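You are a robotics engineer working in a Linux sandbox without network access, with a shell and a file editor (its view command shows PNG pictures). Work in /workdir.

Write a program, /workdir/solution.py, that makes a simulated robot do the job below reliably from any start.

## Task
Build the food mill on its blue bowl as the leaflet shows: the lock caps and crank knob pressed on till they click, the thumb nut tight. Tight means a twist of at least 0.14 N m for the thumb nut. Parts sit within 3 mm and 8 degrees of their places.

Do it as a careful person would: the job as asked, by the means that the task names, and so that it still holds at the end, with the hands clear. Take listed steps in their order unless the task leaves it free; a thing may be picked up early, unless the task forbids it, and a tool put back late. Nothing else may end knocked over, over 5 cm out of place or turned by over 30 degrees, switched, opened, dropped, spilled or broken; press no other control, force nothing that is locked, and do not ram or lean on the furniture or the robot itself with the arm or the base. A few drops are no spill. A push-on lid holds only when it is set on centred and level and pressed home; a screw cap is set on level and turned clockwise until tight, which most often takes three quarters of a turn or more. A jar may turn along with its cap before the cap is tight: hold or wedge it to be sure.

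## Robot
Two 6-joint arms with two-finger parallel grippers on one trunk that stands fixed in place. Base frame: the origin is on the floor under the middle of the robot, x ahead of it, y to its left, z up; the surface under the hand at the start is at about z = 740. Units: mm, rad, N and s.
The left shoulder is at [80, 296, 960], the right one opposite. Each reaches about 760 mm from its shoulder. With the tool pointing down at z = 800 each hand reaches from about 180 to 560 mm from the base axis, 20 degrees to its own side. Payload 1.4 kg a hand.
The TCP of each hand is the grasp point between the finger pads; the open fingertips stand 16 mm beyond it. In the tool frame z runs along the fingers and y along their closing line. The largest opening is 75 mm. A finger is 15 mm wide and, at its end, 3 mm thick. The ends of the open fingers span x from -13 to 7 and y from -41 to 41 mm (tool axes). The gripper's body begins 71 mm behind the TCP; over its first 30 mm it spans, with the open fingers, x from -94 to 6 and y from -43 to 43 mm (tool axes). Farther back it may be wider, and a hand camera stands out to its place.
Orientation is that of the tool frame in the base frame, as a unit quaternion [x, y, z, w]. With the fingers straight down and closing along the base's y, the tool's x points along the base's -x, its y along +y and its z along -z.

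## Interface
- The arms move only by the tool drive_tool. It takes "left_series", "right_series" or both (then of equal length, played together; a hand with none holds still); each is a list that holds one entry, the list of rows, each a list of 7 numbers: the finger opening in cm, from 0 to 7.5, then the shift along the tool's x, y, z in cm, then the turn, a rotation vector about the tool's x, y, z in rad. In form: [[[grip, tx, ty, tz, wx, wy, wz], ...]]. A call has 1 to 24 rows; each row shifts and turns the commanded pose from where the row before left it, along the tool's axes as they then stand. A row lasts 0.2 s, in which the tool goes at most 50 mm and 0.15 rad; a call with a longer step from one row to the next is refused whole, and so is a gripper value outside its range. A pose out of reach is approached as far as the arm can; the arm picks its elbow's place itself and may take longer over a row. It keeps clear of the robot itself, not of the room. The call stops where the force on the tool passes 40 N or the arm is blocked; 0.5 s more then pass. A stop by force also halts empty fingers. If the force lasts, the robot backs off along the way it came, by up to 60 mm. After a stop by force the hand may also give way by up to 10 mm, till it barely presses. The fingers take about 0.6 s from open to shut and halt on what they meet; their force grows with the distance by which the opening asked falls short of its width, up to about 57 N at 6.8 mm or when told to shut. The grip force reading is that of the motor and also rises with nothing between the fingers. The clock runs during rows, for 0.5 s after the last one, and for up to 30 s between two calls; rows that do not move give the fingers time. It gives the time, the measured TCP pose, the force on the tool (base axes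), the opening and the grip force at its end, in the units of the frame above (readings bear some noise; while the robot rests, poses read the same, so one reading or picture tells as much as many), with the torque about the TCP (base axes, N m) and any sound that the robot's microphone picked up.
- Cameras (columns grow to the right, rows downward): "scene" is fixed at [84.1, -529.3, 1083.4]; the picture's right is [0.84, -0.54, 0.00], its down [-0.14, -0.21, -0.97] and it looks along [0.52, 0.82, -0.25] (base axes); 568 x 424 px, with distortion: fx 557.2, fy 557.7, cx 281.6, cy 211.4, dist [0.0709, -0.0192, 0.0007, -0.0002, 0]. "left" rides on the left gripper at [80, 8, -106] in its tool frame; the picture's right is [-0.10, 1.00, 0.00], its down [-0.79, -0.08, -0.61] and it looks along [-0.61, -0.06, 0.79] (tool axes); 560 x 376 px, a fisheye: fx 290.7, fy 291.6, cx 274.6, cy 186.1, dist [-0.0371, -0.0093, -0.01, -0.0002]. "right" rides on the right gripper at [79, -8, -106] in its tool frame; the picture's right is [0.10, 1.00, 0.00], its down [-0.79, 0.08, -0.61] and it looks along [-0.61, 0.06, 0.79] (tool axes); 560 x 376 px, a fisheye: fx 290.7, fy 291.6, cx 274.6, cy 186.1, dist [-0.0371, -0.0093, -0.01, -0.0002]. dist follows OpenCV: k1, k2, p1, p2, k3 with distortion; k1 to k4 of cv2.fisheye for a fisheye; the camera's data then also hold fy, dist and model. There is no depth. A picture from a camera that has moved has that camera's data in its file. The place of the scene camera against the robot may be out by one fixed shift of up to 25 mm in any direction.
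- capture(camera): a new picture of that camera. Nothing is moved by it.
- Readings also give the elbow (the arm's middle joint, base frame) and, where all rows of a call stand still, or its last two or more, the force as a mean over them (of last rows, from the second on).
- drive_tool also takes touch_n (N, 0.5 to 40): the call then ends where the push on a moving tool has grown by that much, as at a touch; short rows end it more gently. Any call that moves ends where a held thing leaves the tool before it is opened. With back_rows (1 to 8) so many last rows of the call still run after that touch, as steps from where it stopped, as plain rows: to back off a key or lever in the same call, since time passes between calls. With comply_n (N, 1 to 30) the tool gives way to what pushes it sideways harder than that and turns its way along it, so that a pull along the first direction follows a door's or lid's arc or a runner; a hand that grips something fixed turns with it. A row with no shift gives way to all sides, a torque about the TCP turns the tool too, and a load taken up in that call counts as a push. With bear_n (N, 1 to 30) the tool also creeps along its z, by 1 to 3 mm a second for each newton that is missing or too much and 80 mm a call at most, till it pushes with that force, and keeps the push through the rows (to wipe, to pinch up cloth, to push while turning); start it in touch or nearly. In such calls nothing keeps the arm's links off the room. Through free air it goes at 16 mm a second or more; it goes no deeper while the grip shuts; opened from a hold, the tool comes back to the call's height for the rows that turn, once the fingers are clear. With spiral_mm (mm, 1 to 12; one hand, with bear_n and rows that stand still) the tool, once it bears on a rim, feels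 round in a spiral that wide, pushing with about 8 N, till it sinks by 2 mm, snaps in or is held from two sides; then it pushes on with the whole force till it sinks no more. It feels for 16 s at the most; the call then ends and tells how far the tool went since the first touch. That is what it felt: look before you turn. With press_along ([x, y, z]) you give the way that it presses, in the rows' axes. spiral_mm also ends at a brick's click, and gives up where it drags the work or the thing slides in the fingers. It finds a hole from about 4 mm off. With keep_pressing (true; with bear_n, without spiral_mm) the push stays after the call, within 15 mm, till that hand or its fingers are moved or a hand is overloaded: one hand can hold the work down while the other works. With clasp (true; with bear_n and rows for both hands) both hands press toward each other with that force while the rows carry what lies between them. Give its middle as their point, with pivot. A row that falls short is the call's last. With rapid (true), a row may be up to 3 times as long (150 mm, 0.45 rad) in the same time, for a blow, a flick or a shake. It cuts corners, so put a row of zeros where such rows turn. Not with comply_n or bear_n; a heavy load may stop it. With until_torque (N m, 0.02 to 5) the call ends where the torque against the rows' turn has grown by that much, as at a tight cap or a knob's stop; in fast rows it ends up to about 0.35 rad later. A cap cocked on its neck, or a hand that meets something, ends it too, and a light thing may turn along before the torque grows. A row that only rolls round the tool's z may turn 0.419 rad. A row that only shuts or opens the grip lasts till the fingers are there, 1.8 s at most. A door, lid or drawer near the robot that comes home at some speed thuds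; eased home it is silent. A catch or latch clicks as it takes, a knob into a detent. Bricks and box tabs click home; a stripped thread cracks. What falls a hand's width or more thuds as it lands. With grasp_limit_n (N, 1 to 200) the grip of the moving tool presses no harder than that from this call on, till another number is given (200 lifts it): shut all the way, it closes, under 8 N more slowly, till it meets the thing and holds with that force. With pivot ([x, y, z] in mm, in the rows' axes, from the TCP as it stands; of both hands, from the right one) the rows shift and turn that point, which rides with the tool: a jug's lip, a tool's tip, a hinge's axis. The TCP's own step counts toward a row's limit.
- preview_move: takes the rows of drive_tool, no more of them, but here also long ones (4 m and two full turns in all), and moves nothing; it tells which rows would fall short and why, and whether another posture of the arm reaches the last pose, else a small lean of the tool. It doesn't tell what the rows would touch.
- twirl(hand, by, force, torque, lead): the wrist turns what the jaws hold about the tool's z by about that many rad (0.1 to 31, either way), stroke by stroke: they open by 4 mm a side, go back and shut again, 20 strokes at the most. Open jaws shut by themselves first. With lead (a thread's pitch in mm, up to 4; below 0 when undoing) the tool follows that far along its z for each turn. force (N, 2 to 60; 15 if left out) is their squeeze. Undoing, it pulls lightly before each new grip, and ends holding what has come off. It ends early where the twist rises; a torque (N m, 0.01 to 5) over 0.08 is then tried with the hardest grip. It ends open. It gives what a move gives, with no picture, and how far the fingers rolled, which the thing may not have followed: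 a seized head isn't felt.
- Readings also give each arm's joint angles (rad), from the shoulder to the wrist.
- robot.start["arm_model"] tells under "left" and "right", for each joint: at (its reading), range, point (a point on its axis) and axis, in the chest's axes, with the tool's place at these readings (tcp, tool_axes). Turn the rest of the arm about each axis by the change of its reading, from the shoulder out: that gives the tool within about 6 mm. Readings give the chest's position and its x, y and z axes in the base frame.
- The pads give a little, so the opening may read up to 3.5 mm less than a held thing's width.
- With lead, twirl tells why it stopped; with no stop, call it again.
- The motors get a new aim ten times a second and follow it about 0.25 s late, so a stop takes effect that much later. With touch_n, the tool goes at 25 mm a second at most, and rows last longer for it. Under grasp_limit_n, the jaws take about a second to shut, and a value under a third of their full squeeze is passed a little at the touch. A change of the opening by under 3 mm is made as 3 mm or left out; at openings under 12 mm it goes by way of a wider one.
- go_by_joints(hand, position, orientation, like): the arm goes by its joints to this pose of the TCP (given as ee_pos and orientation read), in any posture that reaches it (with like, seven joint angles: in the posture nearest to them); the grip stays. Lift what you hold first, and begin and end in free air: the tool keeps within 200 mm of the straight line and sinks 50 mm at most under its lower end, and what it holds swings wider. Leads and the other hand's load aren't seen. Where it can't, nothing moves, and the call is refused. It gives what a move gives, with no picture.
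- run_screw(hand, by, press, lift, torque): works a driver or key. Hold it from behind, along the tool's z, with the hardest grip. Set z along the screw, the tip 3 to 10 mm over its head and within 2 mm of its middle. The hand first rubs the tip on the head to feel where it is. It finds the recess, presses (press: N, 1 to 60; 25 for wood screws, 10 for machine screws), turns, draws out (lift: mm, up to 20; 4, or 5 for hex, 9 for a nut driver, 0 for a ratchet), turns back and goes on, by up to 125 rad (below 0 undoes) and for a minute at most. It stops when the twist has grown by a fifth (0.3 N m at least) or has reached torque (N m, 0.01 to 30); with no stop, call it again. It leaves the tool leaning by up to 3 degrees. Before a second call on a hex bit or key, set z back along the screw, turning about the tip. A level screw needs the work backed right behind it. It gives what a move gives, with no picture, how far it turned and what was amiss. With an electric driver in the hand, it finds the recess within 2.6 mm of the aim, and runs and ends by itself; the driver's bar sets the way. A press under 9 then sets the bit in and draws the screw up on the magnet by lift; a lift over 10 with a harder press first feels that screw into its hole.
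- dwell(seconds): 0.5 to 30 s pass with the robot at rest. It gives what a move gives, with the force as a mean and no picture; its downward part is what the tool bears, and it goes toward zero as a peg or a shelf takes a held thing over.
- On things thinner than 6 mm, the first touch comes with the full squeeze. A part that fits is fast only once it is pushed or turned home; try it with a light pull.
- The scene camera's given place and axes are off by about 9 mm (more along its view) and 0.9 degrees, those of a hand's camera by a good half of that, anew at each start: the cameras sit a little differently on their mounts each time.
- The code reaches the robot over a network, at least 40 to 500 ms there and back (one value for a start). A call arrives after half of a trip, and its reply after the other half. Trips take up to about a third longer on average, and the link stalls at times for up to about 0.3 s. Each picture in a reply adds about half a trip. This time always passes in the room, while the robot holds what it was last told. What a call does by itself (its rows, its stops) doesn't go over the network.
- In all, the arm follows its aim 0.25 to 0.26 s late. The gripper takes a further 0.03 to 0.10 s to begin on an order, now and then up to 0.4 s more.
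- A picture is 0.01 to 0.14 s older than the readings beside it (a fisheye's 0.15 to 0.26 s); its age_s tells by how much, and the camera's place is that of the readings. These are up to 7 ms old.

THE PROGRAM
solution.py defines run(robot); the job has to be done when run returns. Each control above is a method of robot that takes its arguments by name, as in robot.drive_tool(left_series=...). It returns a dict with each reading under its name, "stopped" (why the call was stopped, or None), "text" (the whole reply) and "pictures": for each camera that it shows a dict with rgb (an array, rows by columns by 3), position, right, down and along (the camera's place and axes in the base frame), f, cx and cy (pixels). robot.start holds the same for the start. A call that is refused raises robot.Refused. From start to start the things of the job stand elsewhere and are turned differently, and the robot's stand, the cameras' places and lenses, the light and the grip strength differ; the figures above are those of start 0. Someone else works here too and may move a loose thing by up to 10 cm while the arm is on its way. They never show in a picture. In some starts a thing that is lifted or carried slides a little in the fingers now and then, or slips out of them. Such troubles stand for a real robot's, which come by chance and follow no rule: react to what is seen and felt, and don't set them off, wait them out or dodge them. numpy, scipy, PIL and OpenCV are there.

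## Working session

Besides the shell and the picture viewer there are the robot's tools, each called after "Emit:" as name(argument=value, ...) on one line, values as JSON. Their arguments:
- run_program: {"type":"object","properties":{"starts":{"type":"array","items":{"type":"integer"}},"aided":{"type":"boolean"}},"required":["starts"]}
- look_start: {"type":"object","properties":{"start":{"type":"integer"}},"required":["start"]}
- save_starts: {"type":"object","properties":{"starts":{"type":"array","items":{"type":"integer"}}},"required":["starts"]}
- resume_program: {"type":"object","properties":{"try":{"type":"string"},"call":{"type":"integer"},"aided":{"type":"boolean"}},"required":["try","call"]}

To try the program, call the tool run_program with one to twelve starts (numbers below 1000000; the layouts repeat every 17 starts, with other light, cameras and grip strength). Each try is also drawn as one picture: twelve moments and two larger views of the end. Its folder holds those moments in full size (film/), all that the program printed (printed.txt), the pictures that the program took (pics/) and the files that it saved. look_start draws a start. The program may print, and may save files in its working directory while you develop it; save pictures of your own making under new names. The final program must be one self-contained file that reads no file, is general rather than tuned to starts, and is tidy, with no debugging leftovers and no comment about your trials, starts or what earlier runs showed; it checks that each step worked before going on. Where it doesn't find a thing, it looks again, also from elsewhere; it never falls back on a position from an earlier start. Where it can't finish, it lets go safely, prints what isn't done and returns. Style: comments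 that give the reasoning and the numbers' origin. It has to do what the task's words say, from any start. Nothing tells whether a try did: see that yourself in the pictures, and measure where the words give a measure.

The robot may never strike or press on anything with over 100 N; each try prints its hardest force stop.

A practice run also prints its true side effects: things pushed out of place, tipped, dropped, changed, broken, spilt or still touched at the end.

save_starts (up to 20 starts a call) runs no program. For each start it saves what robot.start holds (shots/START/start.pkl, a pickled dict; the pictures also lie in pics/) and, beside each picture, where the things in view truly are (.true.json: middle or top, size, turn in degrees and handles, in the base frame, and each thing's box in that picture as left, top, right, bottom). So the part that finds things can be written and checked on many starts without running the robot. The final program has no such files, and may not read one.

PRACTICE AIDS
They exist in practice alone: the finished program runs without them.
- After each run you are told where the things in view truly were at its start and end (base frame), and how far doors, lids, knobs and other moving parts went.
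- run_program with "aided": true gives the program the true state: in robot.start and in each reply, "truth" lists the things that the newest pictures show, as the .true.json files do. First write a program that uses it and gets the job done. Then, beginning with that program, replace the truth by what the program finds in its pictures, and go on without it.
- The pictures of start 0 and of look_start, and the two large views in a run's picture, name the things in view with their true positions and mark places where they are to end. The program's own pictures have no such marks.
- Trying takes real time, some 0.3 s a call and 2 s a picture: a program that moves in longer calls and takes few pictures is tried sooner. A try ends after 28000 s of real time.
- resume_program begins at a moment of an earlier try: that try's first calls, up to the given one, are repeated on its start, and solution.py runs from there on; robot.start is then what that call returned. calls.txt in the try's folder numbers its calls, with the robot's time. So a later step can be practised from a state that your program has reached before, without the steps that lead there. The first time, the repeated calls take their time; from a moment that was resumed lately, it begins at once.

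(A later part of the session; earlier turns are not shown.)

```bash
cd /workdir; cat src/g_hand.py src/h_cell.py
```

```text
# ----------------------------------------------------------------------------------------------
# Moving. Poses given to a hand are true poses; it works out the readings that belong to them.
# ----------------------------------------------------------------------------------------------

class Setback(Exception):
    """A step didn't go as planned; the text says what was seen or felt."""


class Reading:
    def __init__(self, read, q, opening):
        self.read, self.q, self.opening = read, q, opening


def camera_pose(picture):
    u, _, vt = np.linalg.svd(np.array([picture['right'], picture['down'], picture['along']]).T)
    return frame(u @ vt, picture['position'])


def aimed(heading, pitch):
    """The tool pointing down, then leaned forward by pitch and turned to the heading. The
    fingers close across the heading, and the camera is behind them."""
    return rot_z(heading) @ rot_y(-pitch) @ np.diag([-1.0, 1.0, -1.0])


def raised(T, by):
    return shift(z=by) @ T


class Hand(Tool):
    ROW_MM, ROW_RAD = 36.0, 0.12    # safely under a row's limits of 50 mm and 0.15 rad
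    # At rest in free air, friction keeps each joint within about this much of its aim.
    LAG = np.array([0.3, 0.7, 0.8, 1.0, 0.9, 1.0]) * DEG

    # N m per rad of each joint, measured by pushing on the table.
    STIFFNESS = np.array([220, 450, 300, 25, 20, 15])
    MOUNT = spreads((3.2, 3.2, 6.0), 0.4)       # the camera is off by "a good half" of 9 mm and 0.9 degrees
    SAG = 0.3                       # mm per N that the readings sink while the tool itself bears
    GIRTH = 44.0                    # the links stand out this far from their axes

    def __init__(self, cell, side):
        start = cell.robot.start
        super().__init__(cell.belief, Chain(start['arm_model'][side], np.array(start['chest position'])))
        self.cell, self.side = cell, side
        self.load, self.held_width = None, 0.0
        self.halted, self.bound_for = None, []
        self.take_in(start)
        self.aim, self.grip = self.state.q, self.state.opening
        self.given_mount = inv(self.state.read) @ camera_pose(start['pictures'][side])
        self.camera = Thing(cell.belief, 'camera', None, self.MOUNT, self, self.given_mount)

    def take_in(self, reply):
        key = self.side + '_'
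        if key + 'ee_pos' in reply:
            self.set_reading(frame(quaternion_matrix(reply[key + 'orientation']), reply[key + 'ee_pos']),
                             np.array(reply[key + 'joint angles'])[JOINTS], reply[key + 'opening'])
            self.force = np.array(reply.get(key + 'mean force', reply[key + 'wrist_force']))
            self.torque = np.array(reply[key + 'torque'])

    def set_reading(self, read, near, opening):
        q = self.chain.solve(read, near)
        self.state = Reading(read, near if q is None else q, opening)
        self.carry_slack(self.state.q)

    def heading_to(self, point):
        return math.atan2(point[1] - self.chain.foot[1], point[0] - self.chain.foot[0])

    def reach(self, T, near=None, margin=1.0):
        """Joint readings for the pose, if they keep the joints off their limits and the arm off
        the wall. Plans ask for the whole margin, so that corrections have some left."""
        q = self.joints_for(T, near)
        if self.chain.room(q) < 3 * DEG * margin:
            return None
        return q if self.chain.forward(q)[1][2:, 1].max() < self.cell.wall - self.GIRTH - 8 * margin else None

    def divide(self, q0, q1):
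        """Postures from q0 (left out) to q1 that lie at most a row apart."""
        n = 1
        while True:
            path = [q0 + (q1 - q0) * (i / n) for i in range(n + 1)]
            poses = [self.chain.pose(q) for q in path]
            steps = np.array([twist_of(inv(a) @ b) for a, b in zip(poses, poses[1:])])
            longest = max(norm(steps[:, :3]).max() / self.ROW_MM, norm(steps[:, 3:]).max() / self.ROW_RAD)
            if longest <= 1:
                return path[1:]
            n = max(n + 1, math.ceil(n * longest))

    def series(self, path):
        grip = float(np.clip(self.grip, 0, 75)) / 10
        poses = [self.chain.pose(q) for q in [self.aim, *path]]
        return {self.side + '_series': [[[grip] + (twist_of(inv(a) @ b) * (0.1, 0.1, 0.1, 1, 1, 1)).round(6).tolist()
                                         for a, b in zip(poses, poses[1:])]]}

    def allowed(self, path):
        """Whether the robot finds the path clear of its own stand and other arm."""
        some = path[::-math.ceil(len(path) / 24)][::-1]
        return 'every row' in self.cell.call('preview_move', **self.series(some))['text']

    def drive(self, path, wait=0, **options):
        """Moves the aim through the postures, then stands for 'wait' rows, in which the
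        joints creep closer to it. A stop leaves the aim where the arm is."""
        path = list(path)
        path = [q for a, b in zip([self.aim] + path, path) for q in self.divide(a, b)]
        path += [path[-1] if path else self.aim] * wait
        for chunk in np.array_split(np.array(path), math.ceil(len(path) / 24)):
            reply = self.cell.call('drive_tool', **self.series(chunk), **options)
            self.aim = chunk[-1]
            self.halted = reply['stopped'] or ('out of reach' in reply['text'] and 'out of reach')
            if self.halted:
                self.aim = self.state.q
                break

    def follow(self, path, wait=2):
        """A move through free air, which nothing should stop."""
        self.drive(path, wait)
        if self.halted:
            raise Setback(f'the {self.side} arm was stopped: {self.halted}')
        if wait > 1:
            self.aim = self.state.q + np.clip(self.aim - self.state.q, -self.LAG, self.LAG)

    def straight(self, T, step=FREE):
        """Postures along the straight line to T, the last one at T."""
        q = self.state.q
        T0 = self.pose_for(q)
        turn, way = turn_of(T0[:3, :3].T @ T[:3, :3]), T[:3, 3] - T0[:3, 3]
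        n = max(1, math.ceil(max(norm(way) / step, norm(turn) / (0.8 * self.ROW_RAD))))
        path = []
        for i in range(1, n + 1):
            q = self.reach(frame(T0[:3, :3] @ rot(turn * i / n), T0[:3, 3] + way * i / n), q, 0.1)
            if q is None:
                raise Setback(f'a pose is out of the {self.side} arm\'s reach')
            path.append(q)
        return path

    def arc(self, pose_at, a0, a1, step=6 * DEG):
        """Postures for the poses that a function gives from one angle (left out) to another."""
        q, path = self.state.q, []
        for a in np.linspace(a0, a1, 1 + max(1, math.ceil(abs(a1 - a0) / step)))[1:]:
            q = self.reach(pose_at(a), q, 0.1)
            if q is None:
                raise Setback(f'a turn is out of the {self.side} arm\'s reach')
            path.append(q)
        return path

    def keeping_lag(self, path):
        """The aims for a short path: joints that go on keep their lead, so nothing jumps."""
        return [q + self.aim - self.state.q for q in path]

    def line(self, T, step=20.0, wait=2):
        self.follow(self.keeping_lag(self.straight(T, step)), wait)

    def miss(self, T, point=(0, 0, 0)):
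        """How far a point of the tool's frame is from where the pose T would have it."""
        return apply(T, point) - apply(self.pose, point)

    def settle(self, T, point=(0, 0, 0), within=0.7, tries=5):
        """Corrects for friction until the point is there. A joint that breaks loose overshoots,
        so only part of the error is asked for each time."""
        for _ in range(tries):
            miss = self.miss(T, point)
            askew = norm(turn_of(T[:3, :3] @ self.pose[:3, :3].T))
            if norm(miss[:2]) < within and abs(miss[2]) < 1.5 * within and askew < 1.0 * DEG:
                return True
            # The wrist's joints stick the most, so they are left alone while they are near enough.
            step = self.straight(T if askew > 1.0 * DEG else shift(*miss) @ self.pose)[-1] - self.state.q
            if abs(step[0]) > 0.03 * DEG:
                step[0] += np.sign(step[0]) * max(0, self.PLAY[0] + np.sign(step[0]) * self.errors[24])
            self.follow([self.aim + 0.7 * step])
        return False

    def pushing(self, q, force, point=(0, 0, 10)):
        """The aim with which the soft joints, held at q, exert a force at a point of the tool."""
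        T, points, axes = self.chain.forward(q)
        return q + (np.cross((apply(T, point) - points) / 1000, force) * axes).sum(1) / self.STIFFNESS

    def set_grip(self, opening, **options):
        """Works the fingers, and lets them come to rest."""
        self.grip = opening
        self.drive([], 1, **options)
        self.drive([], 1)

    def emptied(self):
        return self.state.opening < 0.5 * self.held_width

    def photograph(self):
        """A picture is older than its readings, so it counts only if the arm has stood still."""
        for _ in range(3):
            before = self.state.read
            picture = self.cell.call('capture', camera=self.side)['pictures'][self.side]
            # The camera's place is given with more digits than the tool's.
            self.set_reading(camera_pose(picture) @ inv(self.given_mount), self.state.q, self.state.opening)
            if norm(self.state.read[:3, 3] - before[:3, 3]) < 0.4:
                break
        return View(picture, self, {hand: hand.state for hand in self.cell.hands})


# ----------------------------------------------------------------------------------------------
# The work cell: both hands, the parts, and what must be kept clear of.
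# ----------------------------------------------------------------------------------------------

PARTS = ['bowl', 'hopper', 'disc', 'rotor', 'spring', 'collar', 'bridge', 'cap', 'cap', 'crank', 'nut', 'knob']
NEAREST_WALL = 365.0                # until it is seen: the left shoulder itself needs this much room


class Cell:
    def __init__(self, robot):
        self.robot, self.belief = robot, Belief()
        self.left, self.right = self.hands = Hand(self, 'left'), Hand(self, 'right')
        self.parts = [Thing(self.belief, name, SHAPES[name]) for name in PARTS]
        self.clutter = []           # (shape, pose) of other things on the table
        self.front, self.wall = 200.0, NEAREST_WALL       # the table's near and left edges
        self.clicks = 0

    def call(self, control, **arguments):
        try:
            reply = getattr(self.robot, control)(**arguments)
        except self.robot.Refused as refusal:
            raise Setback(f'the robot refused a call: {refusal}') from refusal
        for hand in self.hands:
            hand.take_in(reply)
        self.clicks += any(sound in str(reply.get('heard')) for sound in ('snap', 'click'))
        return reply

    def other(self, hand):
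        return self.right if hand is self.left else self.left

    def part(self, name):
        return next(p for p in self.parts if p.name == name)

    def on_table(self, X, margin):
        wall = self.wall if self.wall > NEAREST_WALL else FREE
        return (X[..., 0] > self.front + margin) & (X[..., 1] < wall - margin)

    # ---- measuring

    def screens(self, view, but=()):
        """All shapes that may hide something, in the camera's frame."""
        into = inv(view.hand.camera.pose_at(view.states))
        found = [(p.shape, into @ p.pose_at(view.states)) for p in self.parts if p.known and p not in but]
        for hand, state in view.states.items():
            T = into @ hand.pose_at(view.states)
            found += gripper_shapes(T, state.opening) + [(BODY, T)] * (hand is not view.hand)
        return found

    def take_fit(self, view, node, fit):
        self.belief.update(view.hand.camera, node, *fit.evidence(), view.states)

    def overlay(self, view, part):
        """The part's edges where the view should show them."""
        pose = inv(view.hand.camera.pose_at(view.states)) @ part.pose_at(view.states)
        return Fit(view, part.shape, pose, self.screens(view, [part]))

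    def fit(self, view, node, shape, screens, doubt=0.0):
        pose, G = self.belief.between(view.hand.camera, node, view.states)
        fit = Fit(view, shape, pose, screens)
        return fit.refine(G @ self.belief.P @ G.T + fit.floor() + doubt ** 2 * np.diag([1, 1, 1, 0, 0, 0]))

    def measure_fingers(self, view):
        fit = self.fit(view, view.hand, FingerOutline(view.states[view.hand].opening), [])
        if fit.match > 0.6:
            self.take_fit(view, view.hand, fit)
        return fit

    def measure(self, view, things, least=0.45, doubt=0.0):
        """Fits the things in turn and takes in the good fits; gives all the fits. With 'doubt',
        one that fits badly is sought that many mm farther off."""
        for hand, state in view.states.items():
            hand.carry_slack(state.q)
        fits = {}
        for thing in things:
            screens = self.screens(view, [thing])
            fit = self.fit(view, thing, thing.shape, screens)
            if doubt and fit.match < 0.6 and fit.seen > 0.3 and thing is not view.hand.load:
                wider = self.fit(view, thing, thing.shape, screens, doubt)
                if wider.match > max(0.6, fit.match + 0.12):
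                    fit = wider
                    self.admit_surprise(view.hand, thing, doubt)
            fit.good = fit.match > least and fit.seen > 0.12 and len(fit.X) > 15
            if fit.good:
                self.take_fit(view, thing, fit)
            fits[thing] = fit
        return fits

    def admit_surprise(self, hand, thing, mm):
        """The thing is farther off than the estimate allows: it has moved, or the arm is misjudged."""
        self.belief.P[hand.slots[18:21], hand.slots[18:21]] += (mm / 2) ** 2
        while isinstance(thing.parent, Thing):
            thing = thing.parent
        if thing.parent is None:
            self.belief.loosen(thing, spreads((mm, mm, 0), 0), shift(*thing.middle))

    def calibrate(self, views):
        """Fits the parts on the table in all the views once more, and starts the estimate over."""
        def prior():
            deviation, P = np.zeros(len(self.belief.P)), np.zeros_like(self.belief.P)
            for hand in self.hands:
                slots = np.concatenate([hand.slots, hand.camera.slots])
                deviation[slots] = np.concatenate([hand.errors, twist_of(inv(hand.given_mount) @ hand.camera.local)])
                P[np.ix_(slots, slots)] = block_diag(hand.prior, np.diag(hand.MOUNT ** 2))
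            for part in self.parts:
                A = adjoint(inv(part.pose) @ shift(*part.middle)) * spreads((30, 30, 0.15), (0.1, 0.1, 8))
                P[np.ix_(part.slots, part.slots)] = A @ A.T
            return deviation, P

        pictures = []
        for view in views:
            fits = {p: self.fit(view, p, p.shape, self.screens(view, [p]), 2.0) for p in self.parts if p.known}
            fits = {p: fit for p, fit in fits.items() if fit.match > 0.65 and fit.seen > 0.5 and fit.scale < 1.8}
            fingers = self.fit(view, view.hand, FingerOutline(view.states[view.hand].opening), [])
            if fingers.match > 0.6:
                fits[view.hand] = fingers
            pictures.append((view.hand, view.states, [(node, *fit.evidence()) for node, fit in fits.items()]))
        for hand in self.hands:
            hand.nudge(-hand.errors * (np.arange(26) >= 18))
        self.belief.start_over(prior, pictures)

    def look(self, hand, things=()):
        """Takes a picture and measures the things. The large parts nearby that stand still go
        first: they tell where the camera is."""
        view = hand.photograph()
        eye = hand.camera.pose
        marks = [p for p in self.parts if p.known and p not in things and p.shape.radius > 30
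                 and (p.parent is None or isinstance(p.parent, Thing) and p.name in ('hopper', 'bridge'))
                 and norm(p.middle - eye[:3, 3]) < 400 and angle_between(p.middle - eye[:3, 3], eye[:3, 2]) < 55 * DEG]
        view.fits = self.measure(view, marks, 0.55, 4.0)
        view.fits.update(self.measure(view, things, 0.45, 4.0))
        return view

    # ---- keeping clear

    def obstacles(self, but, hand=None):
        """Shapes in the way, with the inverse of their poses; for a hand, the other one too,
        where it is and where it is bound for."""
        found = [(p.shape, p.pose) for p in self.parts if p.known and p is not but]
        return [(shape, inv(pose)) for shape, pose in found + self.clutter] + (self.other_hand(hand) if hand else [])

    def other_hand(self, hand):
        other = self.other(hand)
        return [(shape, inv(pose)) for T in [other.pose] + other.bound_for
                for shape, pose in gripper_shapes(T, other.state.opening) + [(BODY, T)]]

    def clearance(self, T, opening, obstacles, load=None, enough=25.0, table=True):
        """Least distance of a gripper at T, and of the points 'load' in its frame, from the room."""
        cloud = gripper_cloud(opening) if load is None else np.vstack([gripper_cloud(opening), load])
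        least = enough
        for points, radius in [(cloud, 0.0)] + HAND_BALLS:
            X = apply(T, points)
            least = min(least, self.wall - X[:, 1].max() - radius)
            if table or radius:
                least = min(least, X[:, 2].min() - TABLE - radius)
            centre = X.mean(0)
            size = norm(X - centre).max() + radius
            for shape, into in obstacles:
                if norm(apply(into, centre) - shape.middle) < size + shape.radius + least:
                    least = min(least, shape.clearance(apply(into, X), least + radius) - radius)
        return least

    def load_points(self, hand):
        return None if hand.load is None else apply(hand.load.local, hand.load.shape.cloud)

    def travel(self, hand, T, grip=None, wait=2):
        """Goes to T: directly by the joints if that is clear, else over the lowest clear height."""
        goal = hand.reach(T)
        if goal is None:
            raise Setback(f'a pose is out of the {hand.side} arm\'s reach')
        obstacles, load, start = self.obstacles(hand.load, hand), self.load_points(hand), hand.pose
        opening = max(hand.state.opening, grip or 0)
        ends = [self.clearance(P, opening, obstacles, load) for P in (start, T)]
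        best = None
        for height in (0, 790, 820, 850, 880, 910, 940, 970):
            stations = self.stations(hand, hand.state.q, goal, height)
            path = [q for a, b in zip(stations, stations[1:]) for q in hand.divide(a, b)]
            spare = 25.0
            for q in path[:-1]:
                P = hand.pose_for(q)
                # Under way the joints trail by up to 15 mm; near the ends, the ends' room must do.
                wanted = min([18.0] + [end - 2 + 0.15 * norm(P[:3, 3] - E[:3, 3]) for end, E in zip(ends, (start, T))])
                spare = min(spare, self.clearance(P, opening, obstacles, load) - wanted)
                if best is not None and spare < best[0]:
                    break
            if (best is None or spare > best[0]) and hand.allowed(path):
                best = spare, stations
                if spare >= 0:
                    break
        if best is None or best[0] < -12:
            raise Setback(f'no clear way for the {hand.side} arm')
        if grip is not None:
            hand.grip = grip
        hand.follow(best[1][1:], wait)

    def stations(self, hand, q0, q1, height):
        """Postures for a way that keeps over that height: up, across and down. A long move by
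        the joints sags in between, so it is propped up on the way."""
        ends = [self.above(hand, q, height) for q in (q0, q1)]
        n = 1 + int(norm(ends[1] - ends[0]) / 0.6)
        between = [self.above(hand, ends[0] + (ends[1] - ends[0]) * i / n, height) for i in range(1, n)]
        found = [q0]
        for q in [ends[0], *between, ends[1], q1]:
            found += [q] * (q is not found[-1])
        return found

    def above(self, hand, q, height):
        """The posture lifted to that height; drawn in and leaned forward as far as reach asks."""
        T = hand.pose_for(q)
        if T[2, 3] < height - 5:
            inward = unit((hand.chain.foot - T[:3, 3]) * (1, 1, 0))
            for back, lean in ((0, 0), (25, 0), (0, 10), (50, 10), (0, 25), (80, 25), (120, 40)):
                lifted = hand.reach(frame(rot(cross(UP, inward) * lean * DEG) @ T[:3, :3],
                                          T[:3, 3] + inward * back + UP * (height - T[2, 3])), q)
                if lifted is not None:
                    return lifted
        return q

    def park(self, hand):
        """Out of the other arm's way, high in front of its own shoulder."""
        T = frame(aimed(0, 10 * DEG), (330, 290 if hand is self.left else -310, 930))
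        if norm(hand.miss(T)) > 30:
            self.travel(hand, T, wait=0)

    def hand_for(self, point, divide=-20):
        """The hand on the point's side of a y, with the other one out of its way."""
        hand = self.left if point[1] > divide else self.right
        self.park(self.other(hand))
        return hand

    def go_see(self, hand, point, distance, pitch, grip=None, heading=None):
        """Brings the point into the free part of the picture, 22 degrees off the tool's z, with
        the tool leaned as near to 'pitch' as reach and room allow."""
        heading = hand.heading_to(point) if heading is None else heading
        obstacles, load = self.obstacles(hand.load, hand), self.load_points(hand)
        options = itertools.product((0, 8, -8, 16, 24, 32, 40, 50), (0, 15, -15, 30, -30), (0, 40, 80))
        for lean, aside, farther in sorted(options, key=lambda o: abs(o[0]) + 0.8 * abs(o[1]) + 0.4 * o[2]):
            R = aimed(heading + aside * DEG, pitch + lean * DEG)
            sight = R @ rot_y(-22 * DEG) @ UP
            T = frame(R, point - (distance + farther) * sight - R @ hand.camera.local[:3, 3])
            q = hand.reach(T)
            if q is not None and self.clearance(T, grip or hand.grip, obstacles, load) > 20 and hand.allowed([q]):
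                return self.travel(hand, T, grip)
        raise Setback(f'the {hand.side} arm finds no place to look from')
```

```bash
cd /workdir; cat src/c_parts.py src/f_belief.py
```

```text
# ----------------------------------------------------------------------------------------------
# Models of the parts and of the gripper, measured from close pictures. A part's origin is the
# middle of its foot as it stands in the finished mill, with z up along its bore.
# ----------------------------------------------------------------------------------------------

POST_X, PIN_X = 73.0, 48.0          # the hopper's posts and the crank's pin, from the mill's axis


def ear(side):
    """One of the hopper's two ears, with its post."""
    outline = [(side * 62, -13), (side * 85, -13), (side * 85, 13), (side * 62, 13)]
    return prism(outline, 64.3, 70, seams=(3,)), rod(4, 70, 92.2, (side * POST_X, 0), soft=(1,))


def blade(start, pieces=5):
    """One of the rotor's two blades, as flat pieces: it curls up by 16 mm over 143 degrees."""
    def corner(i, r, under=0):
        a = start + (143 * i / pieces - 2) * DEG
        return r * math.cos(a), r * math.sin(a), 0.2 + 16.2 * (i / pieces) ** 2.3 - under

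    return [Hull([corner(k, r, under) for k in (i, i + 1) for r in (9, 36.5) for under in (0, 0.2)],
                 [(corner(i, 36.5), corner(i + 1, 36.5))]
                 + [(corner(k, 11), corner(k, 36.5)) for k in (i, i + 1) if k in (0, pieces)])
            for i in range(pieces)]


SHAPES = {
    'bowl': Shape(Lathe([(0, 0), (48, 0), (62.8, 33.3), (62.8, 62), (57.6, 62), (57.6, 33.7), (45, 9), (0, 9)])),
    'hopper': Shape(Lathe([(32, 0), (42, 0), (42, 18), (53.5, 18), (53.5, 11), (56, 11), (56, 18), (64, 18), (64, 21),
                           (43.5, 21), (62.5, 69.1), (59, 69.1), (38.7, 12), (38.7, 3), (32, 3)], soft=(2, 3, 4, 6, 9)),
                    *ear(1), *ear(-1)),
    'disc': Shape(Lathe([(0, 0), (38, 0), (38, 2.4), (5.9, 2.4), (5.9, 28.5), (0, 28.5)], soft=(3,))),
    'rotor': Shape(Lathe([(0, 0), (10.5, 0), (10.5, 34), (5.5, 34), (5.5, 78), (4.5, 78), (4.5, 87.5), (2.9, 87.5),
                          (2.9, 99), (0, 99)], soft=(1, 3, 5, 7)), *blade(0), *blade(math.pi)),
    'spring': Shape(Lathe([(6, 0), (7.6, 0), (7.6, 19.8), (6, 19.8)], soft=(0, 3))),
    'collar': Shape(tube(6.5, 10.9, 0, 10)),
    'bridge': Shape(bar(-84.3, 84.3, 11, 0, 10.1, holes=[(0, 6.2), (POST_X, 4.5), (-POST_X, 4.5)])),
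    'cap': Shape(rod(8.25, 0, 16.4)),
    'crank': Shape(tube(4.8, 10.9, 0, 10), bar(9, PIN_X - 5, 6.9, 0, 6.2, seams=(1, 3)),
                   rod(8.9, 0, 6.3, (PIN_X, 0)), rod(4, 6.3, 26, (PIN_X, 0), soft=(1,))),
    'nut': Shape(Lathe([(0, 0), (7.4, 0), (7.4, 13.3), (13.4, 13.3), (13.4, 21.6), (0, 21.6)])),
    'knob': Shape(Lathe([(5.2, 0), (11, 0), (11, 31.3), (0, 31.3), (0, 21), (5.2, 21)], soft=(5,))),
}
# The turn about its axis after which a part looks the same again; the others are round.
PERIOD = {'hopper': math.pi, 'rotor': math.pi, 'bridge': math.pi, 'crank': 2 * math.pi}


def lies(pose):
    return abs(pose[2, 2]) < 0.7


def standing(name):
    """Pose of an upright part with its middle over the origin."""
    return shift(*-SHAPES[name].middle[:2])


def lying(name):
    """Pose of a round part on its side, foot toward -x, with its middle over the origin."""
    return frame(rot_y(math.pi / 2), (-SHAPES[name].height / 2, 0, SHAPES[name].spread))


# A finger in the tool's frame, from its inner face outward. Sections: (z, back x, thickness).
FINGER_FRONT = 6.5
FINGER_SECTIONS = [(16, -5.7, 2.65), (-10.3, -30, 7.1), (-40, -62, 19.3), (-56, -94, 26)]


def finger_shape(side):
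    corners = [[(x, side * y, z) for x in (FINGER_FRONT, back) for y in (0, thick)]
               for z, back, thick in FINGER_SECTIONS]
    # Grown by 1 mm, so that no edge is looked for right beside the finger's own.
    return Shape(*(Hull(a + b, grow=1.0) for a, b in zip(corners, corners[1:])))


def finger_cloud(side):
    """Points along a finger's four long edges, 3 mm apart near its tip."""
    z = -np.concatenate([np.arange(-16, 10, 3), np.arange(10, 57, 5.75)])
    depth, back, thick = np.array(FINGER_SECTIONS).T
    back, thick = np.interp(-z, -depth, back), np.interp(-z, -depth, thick)
    return np.vstack([np.column_stack([back + (FINGER_FRONT - back) * k, side * y, z])
                      for k in (0, 0.5, 1) for y in (0 * z, thick)])


FINGERS = {side: finger_shape(side) for side in (1, -1)}
FINGER_CLOUDS = {side: finger_cloud(side) for side in (1, -1)}
PALM = Shape(Hull(list(itertools.product((-94, 7), (-50, 50), (-56, -100))), grow=1.0))
PALM_CLOUD = np.array([(x, y, -58) for x in np.linspace(-94, 7, 9) for y in np.linspace(-45, 45, 9)])
# Balls (centres, radius) about the camera with its rod, and about the motor and the wrist.
HAND_BALLS = [(np.array([(80, -10, -106), (80, 10, -106), (90, 0, -120), (45, 0, -115)]), 24.0),
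              (np.array([(-43, 0, -105), (-43, 0, -140), (-43, 0, -175)]), 45.0)]
BODY = Shape(Hull(list(itertools.product((6, 114), (-34, 34), (-82, -144)))),
             Hull(list(itertools.product((-90, 4), (-46, 46), (-100, -220)))))


def gripper_shapes(T, opening):
    return [(FINGERS[s], T @ shift(y=s * opening / 2)) for s in (1, -1)] + [(PALM, T)]


def gripper_cloud(opening):
    return np.vstack([FINGER_CLOUDS[s] + (0, s * opening / 2, 0) for s in (1, -1)] + [PALM_CLOUD])


class FingerOutline:
    """The open fingers' outline as their own camera sees it: the outer edge, the tip, and the
    inner face's back edge."""

    middle, radius = np.array([0.0, 0.0, -10.0]), 45.0

    def __init__(self, opening):
        self.half = opening / 2

    def edges(self, eye, gap):
        outer = [(FINGER_FRONT, 2.95, 14), (FINGER_FRONT, 7.1, -10.3), (FINGER_FRONT, 22.2, -47)]
        inner = [(-8.6, 0, 13), (-13.4, 0, 8), (-19.7, 0, 0), (-25.8, 0, -10), (-32.2, 0, -20)]
        tip = [(FINGER_FRONT, 0.8, 16), (FINGER_FRONT, 2.0, 16)]
        found = []
        for line, step in ((outer, 2.0), (inner, 2.0), (tip, 0.4)):
            for side in (1, -1):
                X = (np.array(line) + (0, self.half, 0)) * (1, side, 1)
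                found += [sample_line(a, b, step) for a, b in zip(X, X[1:])]
        return np.vstack([e[0] for e in found]), np.vstack([e[1] for e in found])

    def hides(self, X, eye):
        return np.zeros(len(X), bool)


# ----------------------------------------------------------------------------------------------
# The estimate: one Kalman filter over the arms' errors, the cameras' mounts and every part's
# pose. Each picture of a part thus also calibrates the arm that took it.
# ----------------------------------------------------------------------------------------------

class Belief:
    def __init__(self):
        self.nodes, self.P = [], np.zeros((0, 0))

    def add(self, node, covariance):
        """Gives the node its slots in the state."""
        node.slots = len(self.P) + np.arange(len(covariance))
        self.P = block_diag(self.P, covariance)
        self.nodes.append(node)

    def snapshot(self):
        return self.P.copy(), [dict(vars(node)) for node in self.nodes]

    def restore(self, snapshot):
        self.P = snapshot[0].copy()
        for node, fields in zip(self.nodes, snapshot[1]):
            vars(node).update(fields)

    def between(self, a, b, states=None):
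        """Pose of b in a's frame (None is the base frame), and how a twist of it in its own
        frame varies with the state."""
        Ta, Ja = (np.eye(4), 0) if a is None else a.locate(len(self.P), states)
        Tb, Jb = b.locate(len(self.P), states)
        return inv(Ta) @ Tb, adjoint(inv(Tb)) @ (Jb - Ja)

    def spread(self, a, b, states=None):
        G = self.between(a, b, states)[1]
        return G @ self.P @ G.T

    def update(self, a, b, pose, information, pull=np.zeros(6), states=None):
        """Takes in that b lies at 'pose' in a's frame: an iterated Kalman step on the cost
        e'He/2 + pull'e of the twist e from that pose."""
        moved = np.zeros(len(self.P))
        for _ in range(4):
            now, G = self.between(a, b, states)
            PG = self.P @ G.T
            gain = PG @ np.linalg.inv(np.eye(6) + information @ G @ PG)
            step = -gain @ (information @ (twist_of(inv(pose) @ now) - G @ moved) + pull) - moved
            moved += step
            for node in self.nodes:
                node.nudge(step[node.slots])
            if norm(G @ step * (1, 1, 1, 100, 100, 100)) < 1:
                break
        self.P -= gain @ information @ PG.T
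        self.P = (self.P + self.P.T) / 2

    def start_over(self, prior, pictures):
        """Weighs many measurements together, which is truer than one by one where the estimate
        moves far on the way. 'prior' gives the deviations from what was thought before them, and
        its covariance; 'pictures' lists (hand, states, [(node, pose, information, pull)])."""
        for _ in range(4):
            deviation, P = prior()
            H = np.linalg.inv(P)
            g = H @ deviation
            for hand, states, measured in pictures:
                own, slack = np.zeros_like(H), hand.slots[18:]
                own[slack, slack], slope = hand.SLACK ** -2, np.zeros_like(g)
                for node, pose, information, pull in measured:
                    now, G = self.between(hand.camera, node, states)
                    own += G.T @ information @ G
                    slope += G.T @ (information @ twist_of(inv(pose) @ now) + pull)
                # Each picture has a slack of its own.
                share = own[:, slack] @ np.linalg.inv(own[np.ix_(slack, slack)])
                H, g = H + own - share @ own[slack], g + slope - share @ slope[slack]
            self.P = np.linalg.inv((H + H.T) / 2)
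            for node in self.nodes:
                node.nudge(-self.P[node.slots] @ g)

    def assume(self, a, b, pose, spread, about=np.eye(4)):
        """Takes in what contact implies. The spread is given in the frame 'about' (within b's);
        an endless one leaves that freedom open."""
        A = adjoint(inv(about)) / np.asarray(spread, float)[:, None]
        self.update(a, b, pose, A.T @ A)

    def loosen(self, thing, spread, about=None):
        """Admits that a thing may have moved; 'about' is the frame (in the base) of the spread."""
        A = np.eye(6) if about is None else adjoint(inv(thing.pose) @ about)
        self.P[np.ix_(thing.slots, thing.slots)] += A @ np.diag(np.square(spread)) @ A.T

    def put(self, thing, parent, pose, spread):
        """Starts a thing's estimate afresh, at a pose in the base frame."""
        thing.parent, thing.known = parent, True
        thing.local = pose if parent is None else inv(parent.pose) @ pose
        self.P[thing.slots] = self.P[:, thing.slots] = 0
        self.P[thing.slots, thing.slots] = np.square(spread)

    def attach(self, thing, parent):
        """From now on the thing moves with the parent (a hand, a part, or None)."""
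        thing.local, G = self.between(parent, thing)
        thing.parent = parent
        self.P[thing.slots] = G @ self.P
        self.P[:, thing.slots] = self.P @ G.T


class Thing:
    """A rigid thing whose pose is kept in the frame of what carries it."""

    def __init__(self, belief, name, shape, spread=np.ones(6), parent=None, local=None):
        self.name, self.shape, self.parent, self.known = name, shape, parent, local is not None
        self.local = np.eye(4) if local is None else local
        self.last_rest = None       # where it was taken from the table
        belief.add(self, np.diag(np.square(spread)))

    def nudge(self, twist):
        self.local = self.local @ pose_of(twist)

    def locate(self, n, states):
        T, J = (np.eye(4), np.zeros((6, n))) if self.parent is None else self.parent.locate(n, states)
        T = T @ self.local
        J[:, self.slots] = adjoint(T)
        return T, J

    def pose_at(self, states):
        return self.local if self.parent is None else self.parent.pose_at(states) @ self.local

    @property
    def pose(self):
        return self.pose_at(None)

    @property
    def middle(self):
        return apply(self.pose, self.shape.middle)


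class Tool:
    """A gripper's true frame: its reading, corrected by the arm's 18 errors and by a slack. That
    is a small twist for what those errors don't explain, and the play in the two joints that no
    weight preloads. It fades as the arm moves on."""

    LOOSE = [0, 4]
    PLAY = np.array([0.175, 0.11]) * DEG        # to either side; measured by rocking them before a camera
    SLACK = np.concatenate([spreads(0.4, 0.08), 0.7 * PLAY])

    def __init__(self, belief, chain):
        self.belief, self.chain = belief, chain
        self.errors, self.slack_at = np.zeros(26), np.zeros(6)
        self.state, self.cache = None, (None, None)
        self.prior = block_diag(chain.prior(), np.diag(self.SLACK ** 2))
        belief.add(self, self.prior)

    def nudge(self, step):
        self.errors, self.cache = self.errors + step, (None, None)

    def carry_slack(self, q):
        """Brings the slack to these readings. A link stands still until its motor has crossed the play."""
        step, play = q - self.slack_at, self.errors[24:]
        standing = play - step[self.LOOSE]
        play = np.clip(standing, np.minimum(play, -self.PLAY), np.maximum(play, self.PLAY))
        fade = math.exp(-norm(step) / 0.4)
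        keep = fade * np.concatenate([np.ones(6), np.exp(-np.abs(standing - play) / self.PLAY)])
        slots, P = self.slots[18:], self.belief.P
        P[slots] *= keep[:, None]
        P[:, slots] *= keep
        P[slots, slots] += (1 - keep ** 2) * self.SLACK ** 2
        self.nudge(np.concatenate([self.errors[:18], fade * self.errors[18:24], fade * play]) - self.errors)
        self.slack_at = q

    def correction(self, q):
        errors = self.errors[:18].copy()
        errors[self.LOOSE] += self.errors[24:]
        return self.chain.correction(q, errors)

    def corrected(self, states):
        state = self.state if states is None else states[self]
        if self.cache[0] is not state:
            fix, J = self.correction(state.q)
            T = fix @ state.read @ pose_of(self.errors[18:24])
            self.cache = state, (T, np.hstack([J, adjoint(T), J[:, self.LOOSE]]))
        return self.cache[1]

    def locate(self, n, states):
        J = np.zeros((6, n))
        T, J[:, self.slots] = self.corrected(states)
        return T, J

    def pose_at(self, states):
        return self.corrected(states)[0]

    @property
    def pose(self):
        return self.pose_at(None)

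    def pose_for(self, q):
        """The true pose at these joint readings."""
        return self.correction(q)[0] @ self.chain.pose(q) @ pose_of(self.errors[18:24])

    def joints_for(self, T, near=None):
        """The joint readings at which the tool truly has the pose T, or None."""
        q = self.chain.solve(T, self.chain.guess(T) if near is None else near)
        for _ in range(3):
            if q is not None:
                q = self.chain.solve(inv(self.correction(q)[0]) @ T @ inv(pose_of(self.errors[18:24])), q)
        return q
```

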